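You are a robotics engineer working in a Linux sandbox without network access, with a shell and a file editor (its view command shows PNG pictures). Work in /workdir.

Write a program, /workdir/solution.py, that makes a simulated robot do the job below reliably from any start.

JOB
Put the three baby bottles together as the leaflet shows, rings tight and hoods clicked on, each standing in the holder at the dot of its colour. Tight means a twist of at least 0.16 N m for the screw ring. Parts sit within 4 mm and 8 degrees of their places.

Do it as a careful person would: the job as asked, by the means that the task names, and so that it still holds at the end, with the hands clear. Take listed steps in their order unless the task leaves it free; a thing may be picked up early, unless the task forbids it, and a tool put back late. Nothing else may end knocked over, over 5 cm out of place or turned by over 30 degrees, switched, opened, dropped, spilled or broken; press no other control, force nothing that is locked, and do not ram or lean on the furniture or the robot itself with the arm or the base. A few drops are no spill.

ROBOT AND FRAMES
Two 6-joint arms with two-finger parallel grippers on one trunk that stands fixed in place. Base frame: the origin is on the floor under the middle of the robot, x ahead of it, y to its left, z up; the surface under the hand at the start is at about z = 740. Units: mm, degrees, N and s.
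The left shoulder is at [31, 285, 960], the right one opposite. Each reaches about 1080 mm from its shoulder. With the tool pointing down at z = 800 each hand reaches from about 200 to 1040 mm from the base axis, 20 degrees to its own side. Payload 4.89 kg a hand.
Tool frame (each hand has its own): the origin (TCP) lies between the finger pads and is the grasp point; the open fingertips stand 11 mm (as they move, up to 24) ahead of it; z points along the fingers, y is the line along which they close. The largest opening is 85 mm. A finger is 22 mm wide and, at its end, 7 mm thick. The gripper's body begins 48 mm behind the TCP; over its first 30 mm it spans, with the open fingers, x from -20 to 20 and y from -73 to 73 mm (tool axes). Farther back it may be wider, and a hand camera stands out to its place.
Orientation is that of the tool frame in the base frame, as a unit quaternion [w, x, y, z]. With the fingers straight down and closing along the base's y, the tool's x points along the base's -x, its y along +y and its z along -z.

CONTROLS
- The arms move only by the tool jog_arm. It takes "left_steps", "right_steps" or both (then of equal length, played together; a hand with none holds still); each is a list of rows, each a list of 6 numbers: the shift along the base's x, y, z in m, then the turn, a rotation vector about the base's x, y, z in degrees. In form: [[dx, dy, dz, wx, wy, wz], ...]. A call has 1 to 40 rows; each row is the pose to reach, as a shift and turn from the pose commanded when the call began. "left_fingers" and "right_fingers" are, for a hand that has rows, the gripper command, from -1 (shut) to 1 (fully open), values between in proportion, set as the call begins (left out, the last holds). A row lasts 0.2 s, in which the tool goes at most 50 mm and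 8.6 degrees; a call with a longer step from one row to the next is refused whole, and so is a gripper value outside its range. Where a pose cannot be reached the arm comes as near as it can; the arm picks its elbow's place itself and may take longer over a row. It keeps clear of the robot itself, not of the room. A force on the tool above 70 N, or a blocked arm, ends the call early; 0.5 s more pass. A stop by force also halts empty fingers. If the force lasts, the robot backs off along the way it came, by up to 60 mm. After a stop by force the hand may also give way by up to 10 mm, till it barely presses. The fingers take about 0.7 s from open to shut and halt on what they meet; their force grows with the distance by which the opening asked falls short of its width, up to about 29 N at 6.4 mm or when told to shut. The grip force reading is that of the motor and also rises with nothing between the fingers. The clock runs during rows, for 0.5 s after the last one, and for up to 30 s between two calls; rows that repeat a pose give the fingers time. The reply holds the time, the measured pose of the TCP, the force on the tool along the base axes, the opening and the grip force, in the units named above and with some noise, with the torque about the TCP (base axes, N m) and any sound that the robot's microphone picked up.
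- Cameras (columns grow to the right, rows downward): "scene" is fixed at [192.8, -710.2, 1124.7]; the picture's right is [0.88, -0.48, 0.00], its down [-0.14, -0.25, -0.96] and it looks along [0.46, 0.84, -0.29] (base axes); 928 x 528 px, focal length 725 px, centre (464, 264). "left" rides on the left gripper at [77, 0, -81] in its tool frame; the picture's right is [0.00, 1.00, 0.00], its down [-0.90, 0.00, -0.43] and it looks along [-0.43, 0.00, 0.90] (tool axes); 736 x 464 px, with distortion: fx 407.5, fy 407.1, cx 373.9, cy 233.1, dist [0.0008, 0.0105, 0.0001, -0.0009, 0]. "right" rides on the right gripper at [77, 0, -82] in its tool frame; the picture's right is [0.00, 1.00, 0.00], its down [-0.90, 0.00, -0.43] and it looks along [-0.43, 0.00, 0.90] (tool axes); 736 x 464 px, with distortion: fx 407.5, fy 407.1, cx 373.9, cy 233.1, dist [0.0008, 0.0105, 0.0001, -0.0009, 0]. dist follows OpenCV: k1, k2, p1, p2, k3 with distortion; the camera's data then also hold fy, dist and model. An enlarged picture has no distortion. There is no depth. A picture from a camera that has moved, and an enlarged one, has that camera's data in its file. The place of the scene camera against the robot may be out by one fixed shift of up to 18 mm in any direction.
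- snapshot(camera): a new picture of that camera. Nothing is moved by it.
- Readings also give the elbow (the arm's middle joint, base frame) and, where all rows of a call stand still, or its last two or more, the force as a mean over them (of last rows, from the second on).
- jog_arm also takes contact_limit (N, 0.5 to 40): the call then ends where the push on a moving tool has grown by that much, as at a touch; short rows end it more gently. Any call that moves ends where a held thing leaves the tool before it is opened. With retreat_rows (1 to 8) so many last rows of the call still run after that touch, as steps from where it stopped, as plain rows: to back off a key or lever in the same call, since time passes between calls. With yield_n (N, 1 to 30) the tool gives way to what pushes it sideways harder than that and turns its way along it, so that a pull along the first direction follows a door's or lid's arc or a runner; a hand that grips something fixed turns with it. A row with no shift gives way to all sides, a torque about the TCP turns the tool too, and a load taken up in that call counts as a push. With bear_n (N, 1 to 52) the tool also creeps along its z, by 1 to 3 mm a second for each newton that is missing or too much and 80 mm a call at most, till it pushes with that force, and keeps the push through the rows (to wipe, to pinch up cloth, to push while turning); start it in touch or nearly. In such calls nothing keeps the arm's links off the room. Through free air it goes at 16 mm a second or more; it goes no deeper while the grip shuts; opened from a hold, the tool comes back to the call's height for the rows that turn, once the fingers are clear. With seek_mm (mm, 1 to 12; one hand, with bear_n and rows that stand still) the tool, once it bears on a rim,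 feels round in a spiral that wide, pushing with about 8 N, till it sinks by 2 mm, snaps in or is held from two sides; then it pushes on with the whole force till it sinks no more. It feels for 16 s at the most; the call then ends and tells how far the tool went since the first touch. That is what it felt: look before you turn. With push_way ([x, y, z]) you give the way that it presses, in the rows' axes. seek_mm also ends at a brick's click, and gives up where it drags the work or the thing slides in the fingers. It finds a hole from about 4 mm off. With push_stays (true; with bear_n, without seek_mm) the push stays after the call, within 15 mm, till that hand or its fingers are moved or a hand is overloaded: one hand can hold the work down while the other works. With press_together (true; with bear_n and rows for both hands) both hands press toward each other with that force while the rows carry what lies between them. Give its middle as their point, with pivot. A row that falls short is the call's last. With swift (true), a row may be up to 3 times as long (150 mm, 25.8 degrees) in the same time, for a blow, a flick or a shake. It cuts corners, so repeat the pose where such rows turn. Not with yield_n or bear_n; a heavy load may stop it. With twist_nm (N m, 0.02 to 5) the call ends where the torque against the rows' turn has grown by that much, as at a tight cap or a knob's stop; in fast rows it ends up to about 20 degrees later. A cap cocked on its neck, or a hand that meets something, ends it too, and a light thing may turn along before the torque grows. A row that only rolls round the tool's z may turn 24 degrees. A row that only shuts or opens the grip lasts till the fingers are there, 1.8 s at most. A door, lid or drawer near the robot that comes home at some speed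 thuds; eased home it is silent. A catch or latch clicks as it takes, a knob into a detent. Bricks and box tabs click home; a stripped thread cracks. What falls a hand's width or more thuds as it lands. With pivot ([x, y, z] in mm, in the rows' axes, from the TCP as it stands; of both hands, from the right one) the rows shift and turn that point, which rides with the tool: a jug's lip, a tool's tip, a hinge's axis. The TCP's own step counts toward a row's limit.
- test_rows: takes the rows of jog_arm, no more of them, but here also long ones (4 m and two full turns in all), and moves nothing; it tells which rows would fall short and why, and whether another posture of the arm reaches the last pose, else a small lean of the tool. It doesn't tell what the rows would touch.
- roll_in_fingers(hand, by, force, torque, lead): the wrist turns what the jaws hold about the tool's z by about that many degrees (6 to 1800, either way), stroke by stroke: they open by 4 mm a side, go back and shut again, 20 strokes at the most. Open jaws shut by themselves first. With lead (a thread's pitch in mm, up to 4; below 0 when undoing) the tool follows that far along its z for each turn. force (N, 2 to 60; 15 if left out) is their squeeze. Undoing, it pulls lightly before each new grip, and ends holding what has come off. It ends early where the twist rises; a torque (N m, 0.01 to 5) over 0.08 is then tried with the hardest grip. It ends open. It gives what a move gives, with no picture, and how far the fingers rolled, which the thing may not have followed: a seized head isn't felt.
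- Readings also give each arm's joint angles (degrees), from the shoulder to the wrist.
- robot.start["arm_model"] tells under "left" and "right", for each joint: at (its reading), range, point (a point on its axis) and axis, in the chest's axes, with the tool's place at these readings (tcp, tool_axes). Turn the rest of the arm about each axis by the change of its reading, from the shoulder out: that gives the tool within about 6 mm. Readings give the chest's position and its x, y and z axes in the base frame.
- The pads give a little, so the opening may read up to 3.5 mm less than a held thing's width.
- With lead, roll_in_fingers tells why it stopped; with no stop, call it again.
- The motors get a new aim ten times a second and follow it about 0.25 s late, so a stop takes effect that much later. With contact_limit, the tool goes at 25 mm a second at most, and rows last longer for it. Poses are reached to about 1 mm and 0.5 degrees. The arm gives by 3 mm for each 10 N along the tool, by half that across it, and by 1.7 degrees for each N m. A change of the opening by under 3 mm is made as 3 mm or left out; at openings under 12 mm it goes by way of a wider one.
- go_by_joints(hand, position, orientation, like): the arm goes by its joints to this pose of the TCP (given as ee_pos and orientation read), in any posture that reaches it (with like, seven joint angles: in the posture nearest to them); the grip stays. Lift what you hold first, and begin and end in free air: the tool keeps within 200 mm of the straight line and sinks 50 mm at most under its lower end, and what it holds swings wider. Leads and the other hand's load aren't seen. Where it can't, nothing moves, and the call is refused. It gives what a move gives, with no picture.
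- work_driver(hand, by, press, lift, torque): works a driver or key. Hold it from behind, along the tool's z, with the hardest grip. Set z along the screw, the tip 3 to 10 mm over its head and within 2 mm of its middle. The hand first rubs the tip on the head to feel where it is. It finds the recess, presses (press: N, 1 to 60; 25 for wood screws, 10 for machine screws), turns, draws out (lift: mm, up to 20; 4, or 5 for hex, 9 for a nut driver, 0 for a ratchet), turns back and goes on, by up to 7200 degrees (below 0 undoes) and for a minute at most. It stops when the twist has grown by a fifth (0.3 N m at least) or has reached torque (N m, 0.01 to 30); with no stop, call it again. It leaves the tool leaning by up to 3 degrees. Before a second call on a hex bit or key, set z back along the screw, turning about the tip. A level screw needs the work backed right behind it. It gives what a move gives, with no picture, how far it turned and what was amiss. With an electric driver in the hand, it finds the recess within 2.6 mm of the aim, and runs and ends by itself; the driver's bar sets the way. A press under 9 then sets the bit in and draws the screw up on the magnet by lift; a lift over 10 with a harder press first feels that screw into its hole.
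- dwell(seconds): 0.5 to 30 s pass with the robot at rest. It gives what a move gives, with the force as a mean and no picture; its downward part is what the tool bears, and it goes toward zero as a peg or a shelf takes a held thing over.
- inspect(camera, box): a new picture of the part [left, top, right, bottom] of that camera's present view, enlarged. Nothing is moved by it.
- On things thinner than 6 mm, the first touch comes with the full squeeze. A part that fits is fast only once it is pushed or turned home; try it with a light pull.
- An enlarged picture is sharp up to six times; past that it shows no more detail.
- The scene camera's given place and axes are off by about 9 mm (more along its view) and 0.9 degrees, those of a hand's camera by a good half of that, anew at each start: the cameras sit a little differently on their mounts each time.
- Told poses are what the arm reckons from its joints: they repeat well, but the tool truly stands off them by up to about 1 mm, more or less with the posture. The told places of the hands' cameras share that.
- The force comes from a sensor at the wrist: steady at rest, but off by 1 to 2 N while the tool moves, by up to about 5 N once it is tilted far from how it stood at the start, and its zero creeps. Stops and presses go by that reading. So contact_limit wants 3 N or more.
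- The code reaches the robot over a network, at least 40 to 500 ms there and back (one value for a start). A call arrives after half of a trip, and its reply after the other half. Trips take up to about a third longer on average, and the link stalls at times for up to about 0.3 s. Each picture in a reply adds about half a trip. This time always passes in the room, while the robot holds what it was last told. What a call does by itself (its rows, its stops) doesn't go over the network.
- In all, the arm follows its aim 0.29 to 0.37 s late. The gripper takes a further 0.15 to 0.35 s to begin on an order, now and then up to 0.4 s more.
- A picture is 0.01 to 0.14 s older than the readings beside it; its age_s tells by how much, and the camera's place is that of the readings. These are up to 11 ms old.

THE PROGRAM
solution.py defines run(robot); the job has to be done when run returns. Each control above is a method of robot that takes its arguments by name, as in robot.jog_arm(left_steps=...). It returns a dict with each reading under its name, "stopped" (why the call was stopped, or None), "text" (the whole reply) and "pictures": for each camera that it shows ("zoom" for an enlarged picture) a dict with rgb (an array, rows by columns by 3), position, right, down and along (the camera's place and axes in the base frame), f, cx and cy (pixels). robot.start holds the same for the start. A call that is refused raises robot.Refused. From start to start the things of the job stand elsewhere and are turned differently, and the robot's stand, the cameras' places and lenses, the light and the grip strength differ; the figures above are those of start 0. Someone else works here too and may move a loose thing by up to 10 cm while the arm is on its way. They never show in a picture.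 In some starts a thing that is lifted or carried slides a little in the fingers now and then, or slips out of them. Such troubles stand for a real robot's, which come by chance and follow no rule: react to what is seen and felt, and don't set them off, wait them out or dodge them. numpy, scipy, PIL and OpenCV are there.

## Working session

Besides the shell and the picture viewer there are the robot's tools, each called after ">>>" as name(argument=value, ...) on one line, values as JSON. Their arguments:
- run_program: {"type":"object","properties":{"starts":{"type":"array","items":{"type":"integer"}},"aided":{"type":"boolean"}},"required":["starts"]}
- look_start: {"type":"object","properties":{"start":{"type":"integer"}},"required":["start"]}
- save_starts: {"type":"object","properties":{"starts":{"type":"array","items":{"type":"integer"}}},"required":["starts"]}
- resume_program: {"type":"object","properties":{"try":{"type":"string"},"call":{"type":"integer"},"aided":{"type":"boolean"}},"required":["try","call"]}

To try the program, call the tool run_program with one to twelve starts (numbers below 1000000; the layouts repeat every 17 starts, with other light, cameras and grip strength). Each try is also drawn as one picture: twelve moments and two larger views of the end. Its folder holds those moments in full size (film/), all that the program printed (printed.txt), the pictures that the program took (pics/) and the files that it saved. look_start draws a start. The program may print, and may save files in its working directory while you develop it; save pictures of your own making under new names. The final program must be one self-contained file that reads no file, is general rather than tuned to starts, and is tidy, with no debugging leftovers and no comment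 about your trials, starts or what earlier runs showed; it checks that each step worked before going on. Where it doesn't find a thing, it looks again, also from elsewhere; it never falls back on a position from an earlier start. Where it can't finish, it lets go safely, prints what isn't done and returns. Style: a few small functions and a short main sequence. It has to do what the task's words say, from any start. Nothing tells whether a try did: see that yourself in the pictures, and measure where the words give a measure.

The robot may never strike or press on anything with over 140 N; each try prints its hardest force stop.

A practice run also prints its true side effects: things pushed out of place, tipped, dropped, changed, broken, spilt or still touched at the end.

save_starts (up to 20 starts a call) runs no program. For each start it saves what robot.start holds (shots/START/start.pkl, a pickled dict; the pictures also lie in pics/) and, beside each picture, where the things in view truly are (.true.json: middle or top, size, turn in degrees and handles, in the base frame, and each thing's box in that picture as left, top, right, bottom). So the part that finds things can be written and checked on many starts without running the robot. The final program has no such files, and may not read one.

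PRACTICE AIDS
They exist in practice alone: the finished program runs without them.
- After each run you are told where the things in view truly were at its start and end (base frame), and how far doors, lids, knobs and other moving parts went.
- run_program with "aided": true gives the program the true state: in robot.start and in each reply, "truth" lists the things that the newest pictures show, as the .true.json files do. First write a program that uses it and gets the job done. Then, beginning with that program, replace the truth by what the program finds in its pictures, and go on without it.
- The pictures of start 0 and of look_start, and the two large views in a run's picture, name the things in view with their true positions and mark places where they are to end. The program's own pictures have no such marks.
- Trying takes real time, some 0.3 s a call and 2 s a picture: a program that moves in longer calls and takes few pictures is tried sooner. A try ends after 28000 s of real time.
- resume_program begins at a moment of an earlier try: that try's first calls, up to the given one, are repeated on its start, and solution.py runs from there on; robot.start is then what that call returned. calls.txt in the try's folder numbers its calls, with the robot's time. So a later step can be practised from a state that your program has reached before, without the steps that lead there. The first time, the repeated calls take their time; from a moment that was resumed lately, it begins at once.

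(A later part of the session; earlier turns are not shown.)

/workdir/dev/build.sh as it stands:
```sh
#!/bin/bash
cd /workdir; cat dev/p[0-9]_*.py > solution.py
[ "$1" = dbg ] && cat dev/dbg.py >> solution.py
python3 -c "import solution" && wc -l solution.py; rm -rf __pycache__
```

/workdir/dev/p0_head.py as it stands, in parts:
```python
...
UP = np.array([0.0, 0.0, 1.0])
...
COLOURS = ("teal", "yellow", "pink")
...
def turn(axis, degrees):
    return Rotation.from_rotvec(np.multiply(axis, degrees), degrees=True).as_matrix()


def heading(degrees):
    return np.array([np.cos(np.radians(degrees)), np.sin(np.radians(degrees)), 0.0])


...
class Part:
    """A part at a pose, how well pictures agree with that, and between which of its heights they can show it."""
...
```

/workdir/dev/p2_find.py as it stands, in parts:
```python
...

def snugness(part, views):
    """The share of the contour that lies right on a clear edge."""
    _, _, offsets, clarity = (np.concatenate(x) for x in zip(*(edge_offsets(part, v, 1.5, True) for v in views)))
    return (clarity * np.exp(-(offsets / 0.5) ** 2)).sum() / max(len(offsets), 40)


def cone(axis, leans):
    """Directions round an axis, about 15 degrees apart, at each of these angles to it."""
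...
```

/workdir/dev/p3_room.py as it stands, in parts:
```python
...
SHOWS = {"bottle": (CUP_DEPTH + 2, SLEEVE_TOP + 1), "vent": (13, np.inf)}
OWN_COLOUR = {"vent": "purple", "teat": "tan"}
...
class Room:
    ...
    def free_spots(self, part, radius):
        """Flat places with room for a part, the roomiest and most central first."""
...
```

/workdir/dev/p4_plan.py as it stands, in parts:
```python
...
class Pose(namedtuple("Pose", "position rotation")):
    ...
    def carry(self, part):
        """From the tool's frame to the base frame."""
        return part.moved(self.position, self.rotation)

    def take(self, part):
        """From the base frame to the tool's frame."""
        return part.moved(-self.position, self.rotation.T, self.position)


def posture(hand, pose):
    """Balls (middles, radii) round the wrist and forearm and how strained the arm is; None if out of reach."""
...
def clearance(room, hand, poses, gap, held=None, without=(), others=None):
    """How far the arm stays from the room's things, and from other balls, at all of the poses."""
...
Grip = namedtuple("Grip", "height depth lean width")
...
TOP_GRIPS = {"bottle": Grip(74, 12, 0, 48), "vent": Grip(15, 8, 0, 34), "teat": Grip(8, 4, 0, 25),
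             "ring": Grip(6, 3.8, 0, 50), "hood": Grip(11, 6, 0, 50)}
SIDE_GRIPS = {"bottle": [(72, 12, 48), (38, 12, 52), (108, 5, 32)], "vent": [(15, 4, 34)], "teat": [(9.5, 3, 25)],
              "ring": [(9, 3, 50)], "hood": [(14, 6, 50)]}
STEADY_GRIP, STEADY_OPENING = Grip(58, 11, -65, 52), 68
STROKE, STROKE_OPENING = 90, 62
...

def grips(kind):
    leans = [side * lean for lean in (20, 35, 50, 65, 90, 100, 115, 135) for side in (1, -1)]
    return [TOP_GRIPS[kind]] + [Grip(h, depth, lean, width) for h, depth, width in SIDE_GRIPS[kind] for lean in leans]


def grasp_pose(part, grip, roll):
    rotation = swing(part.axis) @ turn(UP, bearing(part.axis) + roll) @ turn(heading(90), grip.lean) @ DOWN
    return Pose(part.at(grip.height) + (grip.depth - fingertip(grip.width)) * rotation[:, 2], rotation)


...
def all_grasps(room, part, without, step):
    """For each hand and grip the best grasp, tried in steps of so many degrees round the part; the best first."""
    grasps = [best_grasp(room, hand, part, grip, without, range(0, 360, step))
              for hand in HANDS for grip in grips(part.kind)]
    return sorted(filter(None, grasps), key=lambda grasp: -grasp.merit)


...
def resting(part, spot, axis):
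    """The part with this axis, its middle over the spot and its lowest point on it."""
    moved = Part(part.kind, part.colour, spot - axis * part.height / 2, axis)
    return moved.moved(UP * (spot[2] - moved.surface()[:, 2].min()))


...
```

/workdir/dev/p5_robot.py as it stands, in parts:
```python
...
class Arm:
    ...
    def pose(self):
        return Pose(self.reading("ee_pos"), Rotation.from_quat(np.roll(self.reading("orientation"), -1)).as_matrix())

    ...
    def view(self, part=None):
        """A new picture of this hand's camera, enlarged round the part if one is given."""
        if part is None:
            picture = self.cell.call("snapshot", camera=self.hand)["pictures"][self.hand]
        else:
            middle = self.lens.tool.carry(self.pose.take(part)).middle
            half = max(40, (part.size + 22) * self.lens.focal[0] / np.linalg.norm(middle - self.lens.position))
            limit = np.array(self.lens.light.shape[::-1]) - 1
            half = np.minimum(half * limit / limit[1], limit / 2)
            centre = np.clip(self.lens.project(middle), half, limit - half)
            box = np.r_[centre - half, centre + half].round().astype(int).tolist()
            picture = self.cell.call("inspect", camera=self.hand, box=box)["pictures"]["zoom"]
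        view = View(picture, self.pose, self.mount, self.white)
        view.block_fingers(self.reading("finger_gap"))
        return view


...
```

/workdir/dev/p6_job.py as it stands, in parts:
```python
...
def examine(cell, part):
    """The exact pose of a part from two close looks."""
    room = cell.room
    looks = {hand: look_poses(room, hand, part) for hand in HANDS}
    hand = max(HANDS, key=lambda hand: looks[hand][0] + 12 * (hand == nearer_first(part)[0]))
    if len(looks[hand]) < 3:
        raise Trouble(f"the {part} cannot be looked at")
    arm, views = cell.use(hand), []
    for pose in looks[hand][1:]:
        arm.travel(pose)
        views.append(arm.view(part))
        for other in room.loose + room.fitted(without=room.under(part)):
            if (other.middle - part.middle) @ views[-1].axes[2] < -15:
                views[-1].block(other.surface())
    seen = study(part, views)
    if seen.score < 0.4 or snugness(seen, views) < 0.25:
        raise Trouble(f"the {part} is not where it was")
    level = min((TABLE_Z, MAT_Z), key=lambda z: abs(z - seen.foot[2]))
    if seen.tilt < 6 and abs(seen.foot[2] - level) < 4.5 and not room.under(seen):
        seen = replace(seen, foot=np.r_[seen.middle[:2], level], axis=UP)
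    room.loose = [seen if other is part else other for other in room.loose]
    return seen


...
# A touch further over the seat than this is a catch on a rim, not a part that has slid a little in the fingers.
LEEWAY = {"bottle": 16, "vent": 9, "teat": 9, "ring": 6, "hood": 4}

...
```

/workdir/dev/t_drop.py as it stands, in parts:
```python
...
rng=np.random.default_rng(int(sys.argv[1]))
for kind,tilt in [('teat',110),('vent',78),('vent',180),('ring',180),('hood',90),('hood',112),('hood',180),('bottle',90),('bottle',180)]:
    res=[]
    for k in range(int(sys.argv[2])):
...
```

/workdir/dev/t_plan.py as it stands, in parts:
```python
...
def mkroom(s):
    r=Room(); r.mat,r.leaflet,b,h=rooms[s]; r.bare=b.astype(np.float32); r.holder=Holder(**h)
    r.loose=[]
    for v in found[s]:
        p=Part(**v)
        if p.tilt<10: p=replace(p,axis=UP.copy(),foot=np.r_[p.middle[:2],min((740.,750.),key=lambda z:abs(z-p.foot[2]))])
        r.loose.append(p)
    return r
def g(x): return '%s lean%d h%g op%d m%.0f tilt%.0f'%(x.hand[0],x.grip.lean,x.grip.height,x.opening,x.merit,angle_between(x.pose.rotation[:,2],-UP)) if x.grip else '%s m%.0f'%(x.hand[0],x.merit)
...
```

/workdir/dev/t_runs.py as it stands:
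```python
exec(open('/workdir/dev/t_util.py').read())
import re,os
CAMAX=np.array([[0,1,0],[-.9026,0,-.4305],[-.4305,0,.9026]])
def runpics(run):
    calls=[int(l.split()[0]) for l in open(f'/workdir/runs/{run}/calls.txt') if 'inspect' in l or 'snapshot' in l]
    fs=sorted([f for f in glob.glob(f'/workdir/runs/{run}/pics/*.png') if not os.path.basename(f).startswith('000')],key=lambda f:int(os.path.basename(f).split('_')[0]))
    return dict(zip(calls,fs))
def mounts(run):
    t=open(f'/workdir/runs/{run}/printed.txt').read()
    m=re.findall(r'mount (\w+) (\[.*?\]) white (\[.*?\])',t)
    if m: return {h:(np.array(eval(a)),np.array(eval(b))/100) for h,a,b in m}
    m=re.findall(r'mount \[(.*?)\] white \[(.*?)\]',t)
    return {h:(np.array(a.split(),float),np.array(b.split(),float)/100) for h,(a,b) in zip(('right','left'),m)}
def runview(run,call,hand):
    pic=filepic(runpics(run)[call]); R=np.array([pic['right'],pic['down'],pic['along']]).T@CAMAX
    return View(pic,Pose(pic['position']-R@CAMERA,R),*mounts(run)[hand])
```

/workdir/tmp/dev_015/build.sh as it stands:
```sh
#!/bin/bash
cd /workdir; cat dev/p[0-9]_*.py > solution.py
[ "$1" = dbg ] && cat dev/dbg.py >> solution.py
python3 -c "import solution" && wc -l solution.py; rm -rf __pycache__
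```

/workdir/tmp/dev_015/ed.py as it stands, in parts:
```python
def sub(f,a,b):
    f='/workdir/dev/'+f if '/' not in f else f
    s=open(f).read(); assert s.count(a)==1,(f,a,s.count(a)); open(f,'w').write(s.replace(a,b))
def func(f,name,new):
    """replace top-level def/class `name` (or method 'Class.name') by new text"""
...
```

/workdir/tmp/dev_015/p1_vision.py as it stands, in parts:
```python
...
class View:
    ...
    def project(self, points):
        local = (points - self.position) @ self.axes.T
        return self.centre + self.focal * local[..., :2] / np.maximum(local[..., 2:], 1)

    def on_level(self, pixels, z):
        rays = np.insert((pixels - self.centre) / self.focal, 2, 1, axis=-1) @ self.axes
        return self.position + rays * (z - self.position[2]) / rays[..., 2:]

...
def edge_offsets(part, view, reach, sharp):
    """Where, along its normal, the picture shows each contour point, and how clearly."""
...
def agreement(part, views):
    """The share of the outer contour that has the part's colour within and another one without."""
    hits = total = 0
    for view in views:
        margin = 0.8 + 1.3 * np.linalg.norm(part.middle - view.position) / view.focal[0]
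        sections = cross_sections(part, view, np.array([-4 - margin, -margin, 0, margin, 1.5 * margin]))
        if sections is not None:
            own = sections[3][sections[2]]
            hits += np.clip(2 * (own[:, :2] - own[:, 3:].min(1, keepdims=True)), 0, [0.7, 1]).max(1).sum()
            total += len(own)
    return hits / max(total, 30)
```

```bash
cd /workdir; python3 - <<'E'
import sys; sys.path.insert(0,'dev')
from ed import *
func('p2_find.py','snugness','''
def snugness(part, views):
    """The share of the contour that lies right on a clear edge."""
    reach = max(1.5, 5 * views[0].grain(part))
    _, _, offsets, clarity = (np.concatenate(x) for x in zip(*(edge_offsets(part, v, reach, True) for v in views)))
    return (clarity * np.exp(-(3 * offsets / reach) ** 2)).sum() / max(len(offsets), 40)
''')
sub('p1_vision.py','''    def on_level(self''','''    def grain(self, part):
        """The width of a pixel at the part."""
        return np.linalg.norm(part.middle - self.position) / self.focal[0]

    def on_level(self''')
sub('p1_vision.py','1.3 * np.linalg.norm(part.middle - view.position) / view.focal[0]','1.3 * view.grain(part)')
sub('p5_robot.py','(part.size + 22) * self.lens.focal[0] / np.linalg.norm(middle - self.lens.position))','(part.size + 22) / self.lens.grain(part))')
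sub('p5_robot.py','''            middle = self.lens.tool.carry(self.pose.take(part)).middle
''','''            part = self.lens.tool.carry(self.pose.take(part))
''')
sub('p5_robot.py','self.lens.project(middle)','self.lens.project(part.middle)')
sub('p6_job.py','"teat": 9,','"teat": 12,')
sub('p4_plan.py','''STEADY_GRIP, STEADY_OPENING''','''FOOT_GRIPS = {"vent": [(3, 2, 27)], "ring": [(4, 3, 50)]}
STEADY_GRIP, STEADY_OPENING''')
func('p4_plan.py','grips','''
def grips(kind):
    families = ((SIDE_GRIPS, (20, 35, 50, 65, 90, 100, 115, 135)), (FOOT_GRIPS, (118, 125, 135)))
    return [TOP_GRIPS[kind]] + [Grip(height, depth, side * lean, width) for family, leans in families
                                for height, depth, width in family.get(kind, ()) for lean in leans for side in (1, -1)]
''')
s=open('dev/t_drop.py').read()
s=s.replace("('bottle',180)]:","('bottle',180)]:\n    if len(sys.argv)>3 and kind+str(tilt) not in sys.argv[3:]: continue")
open('dev/t_drop.py','w').write(s)
E
dev/build.sh dbg; python3 dev/t_drop.py 1 10 vent180 ring180
cat > dev/t_x.py <<'E'
exec(open('/workdir/dev/t_runs.py').read())
run='016_start8'
for l in open(f'runs/{run}/printed.txt'):
    m=re.search(r'^ *(\d+) .* seen <(\w*?) ?(bottle|vent|teat|ring|hood) \[(.*?)\].*snug (\S+)',l)
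    if m and int(m[1]) in runpics(run) and not 'zoom' in runpics(run)[int(m[1])]:
        hand='left' if 'left' in runpics(run)[int(m[1])] else 'right'
        p=Part(m[3],m[2] or OWN_COLOUR[m[3]],np.array(m[4].split(),float),shows=SHOWS.get(m[3],Part.shows))
        v=runview(run,int(m[1]),hand); print(m[3],m[5],'%.2f'%snugness(p,[v]),end=' | ')
E
python3 dev/t_x.py
```

```text
1660 solution.py
vent 180 L135>t78 L50>t0 3s | L135>t78 L35>t0 3s | L135>t78 L50>t0 3s | L-118>t78 L50>t0 2s | L135>t78 L50>t0 3s | L135>t78 L35>t0 3s | L-118>t78 L50>t0 2s | L-125>t78 L-35>t0 2s | L-118>t78 L-35>t0 2s | L135>t78 L35>t0 2s
ring 180 L-135>t90 L-90>t60 8s | L135>t90 L65>t32 8s | L135>t90 L65>t32 9s | L135>t90 L90>t32 8s | L-135>t90 L-50>t32 4s | L135>t90 L90>t32 7s | L135>t90 L90>t32 7s | L135>t90 L65>t32 7s | L-135>t90 L-50>t32 5s | L135>t90 L65>t32 8s
bottle 0.46 0.66 | bottle 0.46 0.69 | bottle 0.16 0.54 | vent 0.26 0.63 | vent 0.20 0.63 | vent 0.18 0.59 | teat 0.36 0.53 | teat 0.31 0.47 | teat 0.36 0.49 | ring 0.21 0.51 | ring 0.21 0.48 | ring 0.21 0.51 | 
```

```bash
cd /workdir; cat > dev/t_x.py <<'E'
__name__='x'
exec(open('/workdir/dev/t_plan.py').read())
room=mkroom(6); 
for kk in ('bottle','vent','teat'):
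    for c in COLOURS: room.built[c].append(kk)
    room.loose=[p for p in room.loose if p.kind!=kk]
old=[p for p in room.loose if p.kind=='ring'][0]; room.loose.remove(old)
part=resting(old,np.array([540,250,750.]),-UP); room.loose.append(part)
takes=all_grasps(room,part,(part,),15); print([g(t) for t in takes])
spot=room.free_spots(part,25)[0]; print(spot)
for tk in takes:
  for tilt in (59.6,):
    out=[]
    for a in range(0,360,45):
        tg=resting(part,spot,turn(heading(a),tilt)@UP)
        poses=[grasp_pose(tg,tk.grip,r) for r in range(0,360,15)]; poses=[p for p in poses if p.rotation[2,2]<-.35]
        out.append((len(poses),sum(posture(tk.hand,p) is not None for p in poses),round(max([clearance(room,tk.hand,[p],50,without=(part,)) for p in poses],default=-99),1)))
    print(g(tk),out)
E
python3 dev/t_x.py
```

```text
['r lean135 h4 op68 m2 tilt45', 'l lean135 h4 op68 m1 tilt45', 'l lean-135 h4 op68 m1 tilt45', 'r lean-135 h4 op68 m-2 tilt45', 'l lean-125 h4 op68 m-2 tilt55', 'l lean-118 h4 op68 m-5 tilt62', 'r lean-125 h4 op68 m-6 tilt55', 'r lean-118 h4 op68 m-9 tilt62']
[531.25 303.22 750.  ]
r lean135 h4 op68 m2 tilt45 [(0, 0, -99), (0, 0, -99), (0, 0, -99), (0, 0, -99), (0, 0, -99), (0, 0, -99), (0, 0, -99), (0, 0, -99)]
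l lean135 h4 op68 m1 tilt45 [(0, 0, -99), (0, 0, -99), (0, 0, -99), (0, 0, -99), (0, 0, -99), (0, 0, -99), (0, 0, -99), (0, 0, -99)]
l lean-135 h4 op68 m1 tilt45 [(0, 0, -99), (0, 0, -99), (0, 0, -99), (0, 0, -99), (0, 0, -99), (0, 0, -99), (0, 0, -99), (0, 0, -99)]
r lean-135 h4 op68 m-2 tilt45 [(0, 0, -99), (0, 0, -99), (0, 0, -99), (0, 0, -99), (0, 0, -99), (0, 0, -99), (0, 0, -99), (0, 0, -99)]
l lean-125 h4 op68 m-2 tilt55 [(3, 2, np.float64(-13.8)), (3, 3, np.float64(-13.6)), (3, 3, np.float64(-13.5)), (3, 3, np.float64(-13.6)), (3, 3, np.float64(-13.8)), (3, 0, -inf), (3, 0, -inf), (3, 0, -inf)]
l lean-118 h4 op68 m-5 tilt62 [(5, 4, np.float64(2.0)), (5, 5, np.float64(2.3)), (5, 5, np.float64(2.4)), (5, 5, np.float64(2.3)), (5, 4, np.float64(-5.9)), (5, 1, np.float64(-40.4)), (5, 0, -inf), (5, 1, np.float64(-7.3))]
r lean-125 h4 op68 m-6 tilt55 [(3, 0, -inf), (3, 1, np.float64(-19.6)), (3, 3, np.float64(-13.5)), (3, 3, np.float64(-13.6)), (3, 3, np.float64(-13.8)), (3, 2, np.float64(-46.2)), (3, 0, -inf), (3, 0, -inf)]
r lean-118 h4 op68 m-9 tilt62 [(5, 0, -inf), (5, 2, np.float64(-4.2)), (5, 5, np.float64(2.4)), (5, 5, np.float64(2.3)), (5, 5, np.float64(-5.9)), (5, 3, np.float64(-29.6)), (5, 0, -inf), (5, 0, -inf)]
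```

```bash
cd /workdir; sed -i 's/(FOOT_GRIPS, (118, 125, 135))/(FOOT_GRIPS, (114, 124, 135))/' dev/p4_plan.py; dev/build.sh dbg; python3 dev/t_drop.py 1 10 ring180
```

```text
1660 solution.py
ring 180 L-114>t60 4s | L-114>t60 2s | L-114>t60 2s | L-114>t60 4s | L-114>t60 3s | L-114>t60 3s | L-114>t60 3s | L-135>t90 L-65>t32 9s | L-114>t60 3s | L135>t90 L90>t32 7s
```

>>> run_program(starts=[102,103,104,105,106,107,108,109,111,113,114,115], aided=true)

```text
start 102: the program ran to its end; ended at 1544 s after 841 calls; force stops 0; side effects: none; picture: runs/017_start102/film.png
truly, at the start (base frame, mm): bottle holder middle [626.0, 90.0, 767.0], turned -90.0 degrees; baby bottle middle [770.0, -86.0, 805.0], turned -132.0 degrees; vent insert middle [756.0, 453.0, 750.0], turned -101.0 degrees; bottle teat middle [479.0, -212.0, 764.0], turned 156.0 degrees; baby bottle middle [902.0, 424.0, 766.0], turned -90.0 degrees; vent insert middle [477.0, 364.0, 755.0], turned -49.0 degrees; bottle teat middle [524.0, -3.0, 768.0], turned -111.0 degrees; baby bottle middle [783.0, -192.0, 805.0], turned -153.0 degrees; vent insert middle [523.0, 183.0, 760.0], turned 25.0 degrees; bottle teat middle [710.0, -273.0, 764.0], turned -101.0 degrees; screw ring middle [672.0, 305.0, 759.0], turned -52.0 degrees; bottle hood middle [663.0, -91.0, 772.0], turned 25.0 degrees; screw ring middle [595.0, -195.0, 759.0], turned 28.0 degrees; bottle hood middle [745.0, 290.0, 772.0], turned -90.0 degrees; screw ring middle [652.0, 394.0, 759.0], turned -104.0 degrees; bottle hood middle [755.0, 170.0, 772.0], turned 81.0 degrees
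truly, at the end (base frame, mm): bottle holder middle [627.0, 90.0, 767.0], turned -90.0 degrees; baby bottle middle [636.0, 177.0, 811.0], turned -147.0 degrees; baby bottle middle [636.0, 89.0, 811.0], turned -78.0 degrees; baby bottle middle [635.0, 4.0, 811.0], turned -155.0 degrees; bottle teat middle [635.0, 3.0, 886.0], turned -17.0 degrees; screw ring middle [636.0, 177.0, 865.0], turned 135.0 degrees; bottle hood middle [636.0, 177.0, 888.0], turned -35.0 degrees; screw ring middle [636.0, 89.0, 865.0], turned -162.0 degrees; bottle hood middle [636.0, 89.0, 888.0], turned -90.0 degrees; screw ring middle [635.0, 4.0, 865.0], turned 66.0 degrees; bottle hood middle [635.0, 4.0, 888.0], turned 127.0 degrees; enamel tray middle [515.0, -705.0, 754.0], turned -90.0 degrees
  0. ] true tilt 0]> snug 0.56 shift [-0.2  0.2  0. ] 
 795 1463.4   press_hood  yellow
 796 1465.5      fingers left 0 -> 0.0 26.4 F [-0.4 -0.1 -0.9]
 800 1471.2      * stopped in row 7 (left hand): the force on the tool changed by as much as was asked; the commanded pose now li [] [636.6  90.2 935.4] F [-0.2 -0.6  1.6]
 800 1471.2      approach left [636.5  90.3 936. ] short -0.64 off [ 0.1 -0.1 -0.6] F [-0.2 -0.6  1.6]
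 801 1473.6      *  ['heard: snap'] [637.4  89.7 933.3] F [-2.2  0.7 28.9]
 804 1477.9  do_step  hood pink
 804 1477.9   examine  <pink hood [756.8 169.9 751.3] t3 s0.99 [err [0.4 0.2 1.7] true tilt 0]>
 811 1490.8      study <pink hood [755.3 170.3 750.3] t0 s1.00 [err [0.3 0.4 0.8] true tilt 0]> snug 0.87
 811 1490.8   = examine <pink hood [755.3 170.4 750. ] t0 s1.00 [err [0.3 0.4 0.5] true tilt 0]> 
 811 1490.8   take  <pink hood [755.3 170.4 750. ] t0 s1.00 [err [0.3 0.4 0.5] true tilt 0]> <left h11 lean0 op68 m10 tilt0>
 814 1497.2      seen <pink hood [755.5 170.1 750. ] t0 s1.00 [err [0.5 0.1 0.5] true tilt 0]> snug 0.92 shift [ 0.2 -0.3  0. ] 
 817 1504.5      approach left [755.5 170.1 776.1] short None off [-0.  -0.4  0.1] F [ 1.1 -0.4  0.6]
 818 1506.5      fingers left 0 -> 45.5 32.1 F [ 0.9 -0.2  1.2]
 820 1509.5   = take left 
 824 1514.2       H[636.8  90.3 756. ] 0.06
 824 1514.2     seen <pink ring [635.2   3.8 856. ] t0 s0.95 [err [ 0.2 -0.2  0. ] true tilt 0]> snug 0.48 shift [-1.7 -0.5  0. ] 
 824 1514.2   lower_onto left <pink hood [635.2   3.8 866.5] t0 s0.00 [err [ -0.8 -85.2   1. ] true tilt 0]>
 826 1520.5      * stopped in row 17 (left hand): the force on the tool changed by as much as was asked; the commanded pose now l [] [635.4   3.4 892.2] F [-0.1  0.1  0.7]
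 826 1520.5      approach left [635.4   3.8 893. ] short -0.80 off [ 0.  -0.4 -0.8] F [-0.1  0.1  0.7]
 830 1524.9     seen <pink hood [635.3   3.5 866.5] t0 s0.97 [err [ 0.3 -0.5  0. ] true tilt 0]> snug 0.69 shift [ 0.1 -0.2  0. ] 
 830 1524.9   press_hood  pink
 831 1526.7      fingers left 0 -> 0.0 24.3 F [-0.3  0.2 -0.8]
 835 1532.5      * stopped in row 7 (left hand): the force on the tool changed by as much as was asked; the commanded pose now li [] [637.    4.4 935.3] F [-0.1 -0.1  1.8]
 835 1532.5      approach left [636.9   4.3 936. ] short -0.74 off [ 0.1  0.1 -0.7] F [-0.1 -0.1  1.8]
 836 1534.9      *  ['heard: snap'] [637.8   4.2 933.3] F [-1.3  1.2 28. ]
 839 1539.2  clear_hands 
All three bottles are put together.
 841 1544.0  END cpu 65

start 103: the program ran to its end; ended at 1885 s after 1110 calls; force stops 0; side effects: none; picture: runs/017_start103/film.png
truly, at the start (base frame, mm): bottle holder middle [619.0, 35.0, 767.0], turned -89.0 degrees; baby bottle middle [782.0, -92.0, 805.0], turned -80.0 degrees; vent insert middle [530.0, 132.0, 760.0], turned 101.0 degrees; bottle teat middle [487.0, -110.0, 768.0], turned -88.0 degrees; baby bottle middle [763.0, 346.0, 805.0], turned -69.0 degrees; vent insert middle [549.0, 369.0, 760.0], turned -73.0 degrees; bottle teat middle [504.0, 19.0, 768.0], turned 55.0 degrees; baby bottle middle [895.0, -225.0, 765.0], turned 93.0 degrees; vent insert middle [529.0, -55.0, 760.0], turned 82.0 degrees; bottle teat middle [477.0, -251.0, 764.0], turned 71.0 degrees; screw ring middle [626.0, 256.0, 759.0], turned 84.0 degrees; bottle hood middle [622.0, -152.0, 772.0], turned -69.0 degrees; screw ring middle [673.0, -319.0, 758.0], turned -86.0 degrees; bottle hood middle [766.0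, 220.0, 772.0], turned 26.0 degrees; screw ring middle [633.0, 364.0, 759.0], turned 41.0 degrees; bottle hood middle [769.0, 93.0, 772.0], turned -8.0 degrees
truly, at the end (base frame, mm): bottle holder middle [617.0, 33.0, 767.0], turned -90.0 degrees; baby bottle middle [627.0, 119.0, 811.0], turned -96.0 degrees; vent insert middle [628.0, 119.0, 862.0], turned 116.0 degrees; bottle teat middle [628.0, 40.0, 888.0], turned -108.0 degrees; baby bottle middle [626.0, 33.0, 811.0], turned -70.0 degrees; vent insert middle [627.0, -53.0, 862.0], turned -133.0 degrees; bottle teat middle [755.0, -26.0, 760.0], turned 39.0 degrees; baby bottle middle [626.0, -53.0, 811.0], turned 75.0 degrees; vent insert middle [626.0, 33.0, 862.0], turned 55.0 degrees; bottle teat middle [627.0, 119.0, 886.0], turned 71.0 degrees; screw ring middle [627.0, 119.0, 865.0], turned -95.0 degrees; bottle hood middle [627.0, 119.0, 888.0], turned -102.0 degrees; screw ring middle [673.0, -320.0, 758.0], turned -86.0 degrees; bottle hood middle [766.0, 220.0, 772.0], turned 26.0 degrees; screw ring middle [633.0, 364.0, 759.0], turned 41.0 degrees; bottle hood middle [769.0, 93.0, 772.0], turned -8.0 degrees
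ow the measured one [] [627.6 118.9 879.6] F [-0.2  0.8 -1.1]
1061 1801.9   = stroke_ring (1.60 0.32) 
1063 1805.2      fingers left 0 -> 48.7 30.9 F [-0.8  0.2  2. ]
1064 1806.3      * stopped in row 3 (left hand): the torque grew by the amount asked; the commanded pose is now the measured one [] [627.7 118.9 879.7] F [-1.1  0.5  0.2]
1065 1807.4   = stroke_ring (3.96 0.30) 
1072 1818.8  do_step  hood teal
1072 1818.8   examine  <teal hood [ 622.1 -151.3  751.7] t1 s1.00 [err [-0.   0.3  2.2] true tilt 0]>
1080 1831.7      study <teal hood [ 621.5 -151.6  750.7] t0 s1.00 [err [-0.4  0.5  1.2] true tilt 0]> snug 0.79
1080 1831.7   = examine <teal hood [ 621.6 -151.5  750. ] t0 s1.00 [err [-0.4  0.5  0.5] true tilt 0]> 
1080 1831.7   take  <teal hood [ 621.6 -151.5  750. ] t0 s1.00 [err [-0.4  0.5  0.5] true tilt 0]> <right h11 lean0 op68 m11 tilt0>
1083 1837.5      seen <teal hood [ 621.8 -151.4  750. ] t0 s1.00 [err [-0.2  0.6  0.5] true tilt 0]> snug 0.91 shift [0.2 0.1 0. ] 
1086 1844.8      approach right [ 621.8 -151.4  776.1] short None off [-0.2  0.5 -0.4] F [ 0.4 -1.2  0.9]
1087 1846.9      fingers right 0 -> 45.3 30.2 F [ 0.6 -0.8  0.9]
1089 1849.7   = take right 
1093 1854.5       H[626.5  33.7 756. ] -0.07
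1093 1854.5     seen <teal ring [626.2 119.  856. ] t0 s0.85 [err [-0.8  0.   0. ] true tilt 0]> snug 0.47 shift [-0.4 -0.7  0. ] 
1093 1854.5   lower_onto right <teal hood [626.2 119.  866.5] t0 s0.00 [err [ -0.8  -1.  -95. ] true tilt 0]>
1095 1860.9      * stopped in row 17 (right hand): the force on the tool changed by as much as was asked; the commanded pose now  [] [626.9 119.  891.7] F [ 0.6 -1.3  1.2]
1095 1860.9      approach right [626.3 119.  892.2] short -0.50 off [ 0.6 -0.  -0.5] F [ 0.6 -1.3  1.2]
1099 1865.0     seen <teal hood [626.8 119.5 866.5] t0 s0.94 [err [-0.2  0.5  0. ] true tilt 0]> snug 0.71 shift [0.6 0.5 0. ] 
1099 1865.0   press_hood  teal
1100 1867.2      fingers right 0 -> 0.0 24.8 F [ 0.3 -1.9 -1.5]
1104 1873.0      * stopped in row 7 (right hand): the force on the tool changed by as much as was asked; the commanded pose now l [] [626.3 119.6 935.2] F [ 0.3 -0.7  1. ]
1104 1873.0      approach right [626.6 119.7 936. ] short -0.84 off [-0.3 -0.1 -0.8] F [ 0.3 -0.7  1. ]
1105 1875.3      *  ['heard: snap'] [627.4 120.9 933.4] F [-0.8 -2.8 26.9]
1108 1879.5  clear_hands 
Not done: vent (yellow), vent (pink), teat (yellow), teat (pink), ring (yellow), ring (pink), hood (yellow), hood (pink)
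1110 1884.8  END cpu 140

start 104: the program ran to its end; ended at 2071 s after 1099 calls; force stops 0; side effects: none; picture: runs/017_start104/film.png
truly, at the start (base frame, mm): bottle holder middle [626.0, 140.0, 767.0], turned -90.0 degrees; baby bottle middle [781.0, -28.0, 805.0], turned -132.0 degrees; vent insert middle [479.0, 434.0, 755.0], turned 115.0 degrees; bottle teat middle [484.0, -208.0, 764.0], turned -55.0 degrees; baby bottle middle [728.0, 487.0, 805.0], turned 98.0 degrees; vent insert middle [527.0, 119.0, 760.0], turned 38.0 degrees; bottle teat middle [537.0, -47.0, 768.0], turned -25.0 degrees; baby bottle middle [779.0, -117.0, 805.0], turned 151.0 degrees; vent insert middle [518.0, 277.0, 760.0], turned -128.0 degrees; bottle teat middle [554.0, -225.0, 763.0], turned 18.0 degrees; screw ring middle [683.0, 326.0, 759.0], turned 144.0 degrees; bottle hood middle [694.0, -81.0, 772.0], turned 105.0 degrees; screw ring middle [620.0, -166.0, 759.0], turned 163.0 degrees; bottle hood middle [772.0, 317.0, 772.0], turned -172.0 degrees; screw ring middle [617.0, 427.0, 759.0], turned -113.0 degrees; bottle hood middle [736.0, 224.0, 772.0], turned -4.0 degrees
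truly, at the end (base frame, mm): bottle holder middle [626.0, 142.0, 767.0], turned -90.0 degrees; baby bottle middle [636.0, 228.0, 811.0], turned -102.0 degrees; baby bottle middle [636.0, 141.0, 811.0], turned 81.0 degrees; vent insert middle [637.0, 228.0, 862.0], turned 56.0 degrees; bottle teat middle [631.0, 321.0, 760.0], turned -138.0 degrees; baby bottle middle [636.0, 56.0, 811.0], turned 135.0 degrees; bottle teat middle [636.0, 56.0, 886.0], turned -19.0 degrees; screw ring middle [684.0, 328.0, 759.0], turned 140.0 degrees; bottle hood middle [694.0, -81.0, 772.0], turned 105.0 degrees; screw ring middle [636.0, 141.0, 865.0], turned -24.0 degrees; bottle hood middle [636.0, 141.0, 888.0], turned -171.0 degrees; screw ring middle [636.0, 56.0, 865.0], turned 56.0 degrees; bottle hood middle [636.0, 56.0, 888.0], turned 42.0 degrees; enamel tray middle [515.0, -655.0, 754.0], turned -90.0 degrees; valve shroud middle [600.0, 735.0, 757.0], turned -90.0 degrees
ch left [736.9 224.5 776.1] short None off [-0.1  0.   0.2] F [ 0.4 -0.8  0.6]
1064 2013.2      fingers left 0 -> 45.1 35.3 F [-0.3 -0.8  3.4]
1066 2016.4   = take left 
1070 2021.4       H[637.1 143.  756. ] 0.05
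1070 2021.4     seen <pink ring [636.5  56.9 856. ] t0 s0.98 [err [0.5 0.9 0. ] true tilt 0]> snug 0.60 shift [-0.7 -0.1  0. ] 
1070 2021.4   lower_onto left <pink hood [636.5  56.9 866.5] t0 s0.00 [err [  0.5 -84.1   1. ] true tilt 0]>
1072 2027.5      * stopped in row 15 (left hand): the force on the tool changed by as much as was asked; the commanded pose now l [] [636.4  56.7 898.9] F [ 0.  -0.7 -0.1]
1072 2027.5      approach left [636.4  56.9 893.5] short 5.40 off [-0.  -0.2  5.4] F [ 0.  -0.7 -0.1]
1075 2031.6      * stopped in row 4 (left hand): the force on the tool changed by as much as was asked; the commanded pose now li [] [637.8  57.1 900.6] F [ 0.2 -1.   1. ]
1075 2031.6      approach left [637.9  56.9 893.5] short 7.10 off [-0.1  0.2  7.1] F [ 0.2 -1.   1. ]
1078 2036.0      * stopped in row 6 (left hand): the force on the tool changed by as much as was asked; the commanded pose now li [] [637.6  58.4 901. ] F [ 0.  -1.   1.2]
1078 2036.0      approach left [637.2  58.2 893.5] short 7.50 off [0.4 0.2 7.5] F [ 0.  -1.   1.2]
1081 2040.6      * stopped in row 7 (left hand): the force on the tool changed by as much as was asked; the commanded pose now li [] [636.3  57.5 899.4] F [ 0.4 -1.1  0.8]
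1081 2040.6      approach left [635.7  58.2 893.5] short 5.90 off [ 0.6 -0.7  5.9] F [ 0.4 -1.1  0.8]
1084 2045.8      * stopped in row 8 (left hand): the force on the tool changed by as much as was asked; the commanded pose now li [] [636.   56.4 892.9] F [-0.3 -0.6  1.4]
1084 2045.8      approach left [634.9  56.9 893.5] short -0.60 off [ 1.1 -0.5 -0.6] F [-0.3 -0.6  1.4]
1088 2050.6     seen <pink hood [636.6  57.3 866.5] t0 s0.92 [err [0.6 0.3 0. ] true tilt 0]> snug 0.70 shift [0.1 0.4 0. ] 
1088 2050.6   press_hood  pink
1089 2052.8      fingers left 0 -> 0.0 20.6 F [-0.2 -0.5  0.2]
1093 2058.9      * stopped in row 7 (left hand): the force on the tool changed by as much as was asked; the commanded pose now li [] [637.4  56.9 935.3] F [-0.2 -0.6  1.5]
1093 2058.9      approach left [637.2  57.  936. ] short -0.74 off [ 0.2 -0.1 -0.7] F [-0.2 -0.6  1.5]
1094 2061.4      *  ['heard: snap'] [637.9  56.5 933.2] F [-0.9 -0.4 27.5]
1097 2066.1  clear_hands 
Not done: vent (teal), teat (teal), ring (teal), hood (teal)
1099 2070.8  END cpu 113

start 105: the program ran to its end; ended at 1652 s after 905 calls; force stops 0; side effects: none; picture: runs/017_start105/film.png
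truly, at the start (base frame, mm): bottle holder middle [728.0, 109.0, 767.0], turned 13.0 degrees; baby bottle middle [835.0, -62.0, 805.0], turned 4.0 degrees; vent insert middle [585.0, 312.0, 760.0], turned 119.0 degrees; bottle teat middle [641.0, -9.0, 768.0], turned 60.0 degrees; baby bottle middle [953.0, 471.0, 766.0], turned 99.0 degrees; vent insert middle [549.0, 169.0, 760.0], turned 132.0 degrees; bottle teat middle [649.0, -80.0, 768.0], turned 172.0 degrees; baby bottle middle [836.0, -171.0, 805.0], turned -62.0 degrees; vent insert middle [778.0, 441.0, 760.0], turned 45.0 degrees; bottle teat middle [564.0, -21.0, 768.0], turned 164.0 degrees; screw ring middle [676.0, 295.0, 759.0], turned -3.0 degrees; bottle hood middle [729.0, -84.0, 772.0], turned -114.0 degrees; screw ring middle [679.0, -202.0, 759.0], turned -166.0 degrees; bottle hood middle [828.0, 325.0, 772.0], turned 39.0 degrees; screw ring middle [672.0, 451.0, 759.0], turned -159.0 degrees; bottle hood middle [775.0, 230.0, 772.0], turned 92.0 degrees
truly, at the end (base frame, mm): bottle holder middle [728.0, 110.0, 767.0], turned 14.0 degrees; baby bottle middle [642.0, 99.0, 811.0], turned 92.0 degrees; baby bottle middle [726.0, 119.0, 811.0], turned -153.0 degrees; baby bottle middle [810.0, 138.0, 811.0], turned 55.0 degrees; bottle teat middle [811.0, 139.0, 886.0], turned -63.0 degrees; screw ring middle [642.0, 99.0, 865.0], turned -78.0 degrees; bottle hood middle [642.0, 99.0, 888.0], turned -25.0 degrees; screw ring middle [726.0, 119.0, 865.0], turned 110.0 degrees; bottle hood middle [726.0, 119.0, 888.0], turned 145.0 degrees; screw ring middle [810.0, 138.0, 865.0], turned 117.0 degrees; bottle hood middle [810.0, 138.0, 888.0], turned -150.0 degrees; enamel tray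 middle [565.0, -655.0, 754.0], turned -90.0 degrees
  examine  <pink hood [777.  229.6 750.3] t4 s0.98 [err [ 0.5 -0.7  0.8] true tilt 0]>
 869 1592.0      study <pink hood [775.3 229.6 750.3] t0 s0.98 [err [ 0.4 -0.4  0.8] true tilt 0]> snug 0.79
 869 1592.0   = examine <pink hood [775.4 229.6 750. ] t0 s0.98 [err [ 0.4 -0.4  0.5] true tilt 0]> 
 869 1592.0   take  <pink hood [775.4 229.6 750. ] t0 s0.98 [err [ 0.4 -0.4  0.5] true tilt 0]> <left h11 lean0 op68 m11 tilt0>
 872 1595.6      seen <pink hood [775.4 229.7 750. ] t0 s0.99 [err [ 0.4 -0.3  0.5] true tilt 0]> snug 0.86 shift [0.  0.1 0. ] 
 875 1602.9      approach left [775.4 229.7 776.1] short None off [0.5 0.1 0.1] F [0.1 0.  0.3]
 876 1604.8      fingers left 0 -> 45.1 28.4 F [0.4 0.3 0.1]
 878 1607.7   = take left 
 882 1614.3       H[726.2 119.8 756. ] -256.40
 882 1614.3     seen <pink ring [810.  138.1 856. ] t0 s0.96 [err [1.  0.1 0. ] true tilt 0]> snug 0.51 shift [ 0.2 -2.   0. ] 
 882 1614.3   lower_onto left <pink hood [810.  138.1 866.5] t0 s0.00 [err [84.  19.1  1. ] true tilt 0]>
 884 1620.0      * stopped in row 15 (left hand): the force on the tool changed by as much as was asked; the commanded pose now l [] [810.  138.4 898.6] F [ 0.1 -0.3  0.9]
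 884 1620.0      approach left [809.9 138.5 892.8] short 5.80 off [ 0.1 -0.1  5.8] F [ 0.1 -0.3  0.9]
 887 1623.7      * stopped in row 4 (left hand): the force on the tool changed by as much as was asked; the commanded pose now li [] [811.5 138.1 899.9] F [-0.2 -0.4  0.9]
 887 1623.7      approach left [811.4 138.5 892.8] short 7.10 off [ 0.1 -0.4  7.1] F [-0.2 -0.4  0.9]
 890 1628.5      * stopped in row 9 (left hand): the force on the tool changed by as much as was asked; the commanded pose now li [] [810.  139.9 892.1] F [-0.1 -1.1  0.9]
 890 1628.5      approach left [810.6 139.8 892.8] short -0.70 off [-0.6  0.1 -0.7] F [-0.1 -1.1  0.9]
 894 1632.9     seen <pink hood [810.4 138.4 866.5] t0 s0.97 [err [ 0.4 -0.6  0. ] true tilt 0]> snug 0.70 shift [0.5 0.3 0. ] 
 894 1632.9   press_hood  pink
 895 1635.0      fingers left 0 -> 0.0 23.5 F [ 0.3 -0.6 -0.5]
 899 1640.8      * stopped in row 7 (left hand): the force on the tool changed by as much as was asked; the commanded pose now li [] [809.5 140.4 935. ] F [-0.2 -0.6  1. ]
 899 1640.8      approach left [809.7 140.1 936. ] short -1.04 off [-0.2  0.3 -1. ] F [-0.2 -0.6  1. ]
 900 1643.1      *  ['heard: snap'] [810.  140.4 933.1] F [-1.5 -0.8 29. ]
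 903 1647.3  clear_hands 
All three bottles are put together.
 905 1652.5  END cpu 68

start 106: the program ran to its end; ended at 1606 s after 808 calls; force stops 0; side effects: none; picture: runs/017_start106/film.png
truly, at the start (base frame, mm): bottle holder middle [718.0, 74.0, 767.0], turned 2.0 degrees; baby bottle middle [823.0, -44.0, 805.0], turned -135.0 degrees; vent insert middle [702.0, 504.0, 750.0], turned -150.0 degrees; bottle teat middle [584.0, -130.0, 768.0], turned 125.0 degrees; baby bottle middle [814.0, 457.0, 805.0], turned 108.0 degrees; vent insert middle [590.0, 502.0, 755.0], turned 69.0 degrees; bottle teat middle [550.0, -202.0, 768.0], turned -171.0 degrees; baby bottle middle [818.0, -196.0, 805.0], turned -40.0 degrees; vent insert middle [592.0, 208.0, 760.0], turned -3.0 degrees; bottle teat middle [726.0, -136.0, 768.0], turned -77.0 degrees; screw ring middle [736.0, 325.0, 759.0], turned 151.0 degrees; bottle hood middle [695.0, -60.0, 772.0], turned -90.0 degrees; screw ring middle [688.0, -222.0, 756.0], turned 79.0 degrees; bottle hood middle [824.0, 322.0, 772.0], turned 148.0 degrees; screw ring middle [695.0, 430.0, 759.0], turned -90.0 degrees; bottle hood middle [827.0, 205.0, 772.0], turned 178.0 degrees
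truly, at the end (base frame, mm): bottle holder middle [717.0, 75.0, 767.0], turned 2.0 degrees; baby bottle middle [631.0, 81.0, 811.0], turned -59.0 degrees; baby bottle middle [716.0, 83.0, 811.0], turned -175.0 degrees; bottle teat middle [801.0, 86.0, 886.0], turned -37.0 degrees; baby bottle middle [802.0, 87.0, 811.0], turned 79.0 degrees; screw ring middle [631.0, 81.0, 865.0], turned 66.0 degrees; bottle hood middle [631.0, 81.0, 888.0], turned -13.0 degrees; screw ring middle [716.0, 83.0, 865.0], turned -81.0 degrees; bottle hood middle [716.0, 83.0, 888.0], turned -120.0 degrees; screw ring middle [802.0, 87.0, 865.0], turned 175.0 degrees; bottle hood middle [802.0, 87.0, 888.0], turned -90.0 degrees; enamel tray middle [565.0, -655.0, 754.0], turned -90.0 degrees
  0. ] true tilt 0]> snug 0.54 shift [-0.5 -0.3  0. ] 
 761 1515.0   press_hood  yellow
 762 1517.4      fingers left 0 -> 0.0 29.5 F [-0.1  0.7  0.4]
 766 1523.7      * stopped in row 7 (left hand): the force on the tool changed by as much as was asked; the commanded pose now li [] [715.9  84.6 935.3] F [-0.4  1.2  1.3]
 766 1523.7      approach left [715.4  84.6 936. ] short -0.74 off [ 0.5 -0.  -0.7] F [-0.4  1.2  1.3]
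 767 1526.1      *  ['heard: snap'] [716.9  84.4 933. ] F [-2.4  1.  29.2]
 770 1530.8  do_step  hood pink
 770 1530.8   examine  <pink hood [826.3 204.9 751.6] t3 s1.00 [err [-1.4  0.6  2. ] true tilt 0]>
 778 1549.3      study <pink hood [827.  205.7 750.5] t1 s0.99 [err [-0.2  0.7  1. ] true tilt 0]> snug 0.76
 778 1549.3   = examine <pink hood [826.8 205.7 750. ] t0 s0.99 [err [-0.2  0.7  0.5] true tilt 0]> 
 778 1549.3   take  <pink hood [826.8 205.7 750. ] t0 s0.99 [err [-0.2  0.7  0.5] true tilt 0]> <left h11 lean0 op68 m12 tilt0>
 781 1553.7      seen <pink hood [826.8 205.4 750. ] t0 s1.00 [err [-0.2  0.4  0.5] true tilt 0]> snug 0.93 shift [-0.  -0.2  0. ] 
 784 1561.5      approach left [826.8 205.4 776.1] short None off [ 0.6 -0.5 -0.3] F [0.  0.6 0.3]
 785 1563.8      fingers left 0 -> 45.5 36.6 F [-0.4  0.9  0.4]
 787 1567.0   = take left 
 791 1573.5       H[715.6  84.7 756. ] -267.93
 791 1573.5     seen <pink ring [800.9  87.2 856. ] t0 s0.94 [err [-0.1  0.2  0. ] true tilt 0]> snug 0.56 shift [-0.6 -0.6  0. ] 
 791 1573.5   lower_onto left <pink hood [800.9  87.2 866.5] t0 s0.00 [err [84.9  4.2  1. ] true tilt 0]>
 793 1580.2      * stopped in row 17 (left hand): the force on the tool changed by as much as was asked; the commanded pose now l [] [801.   87.3 892. ] F [0.4 0.5 1.4]
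 793 1580.2      approach left [800.8  87.8 892.6] short -0.60 off [ 0.2 -0.5 -0.6] F [0.4 0.5 1.4]
 797 1584.8     seen <pink hood [800.7  87.1 866.5] t0 s0.92 [err [-0.3  0.1  0. ] true tilt 0]> snug 0.71 shift [-0.1 -0.1  0. ] 
 797 1584.8   press_hood  pink
 798 1587.0      fingers left 0 -> 0.0 28.3 F [ 0.3  0.8 -0.6]
 802 1593.2      * stopped in row 7 (left hand): the force on the tool changed by as much as was asked; the commanded pose now li [] [801.6  87.9 935.1] F [0.  1.4 1.4]
 802 1593.2      approach left [801.5  87.8 936. ] short -0.94 off [ 0.1  0.1 -0.9] F [0.  1.4 1.4]
 803 1595.7      *  ['heard: snap'] [802.6  87.7 933.2] F [-0.9  1.8 28.1]
 806 1600.3  clear_hands 
All three bottles are put together.
 808 1605.5  END cpu 66

start 107: the program ran to its end; ended at 1773 s after 841 calls; force stops 0; side effects: none; picture: runs/017_start107/film.png
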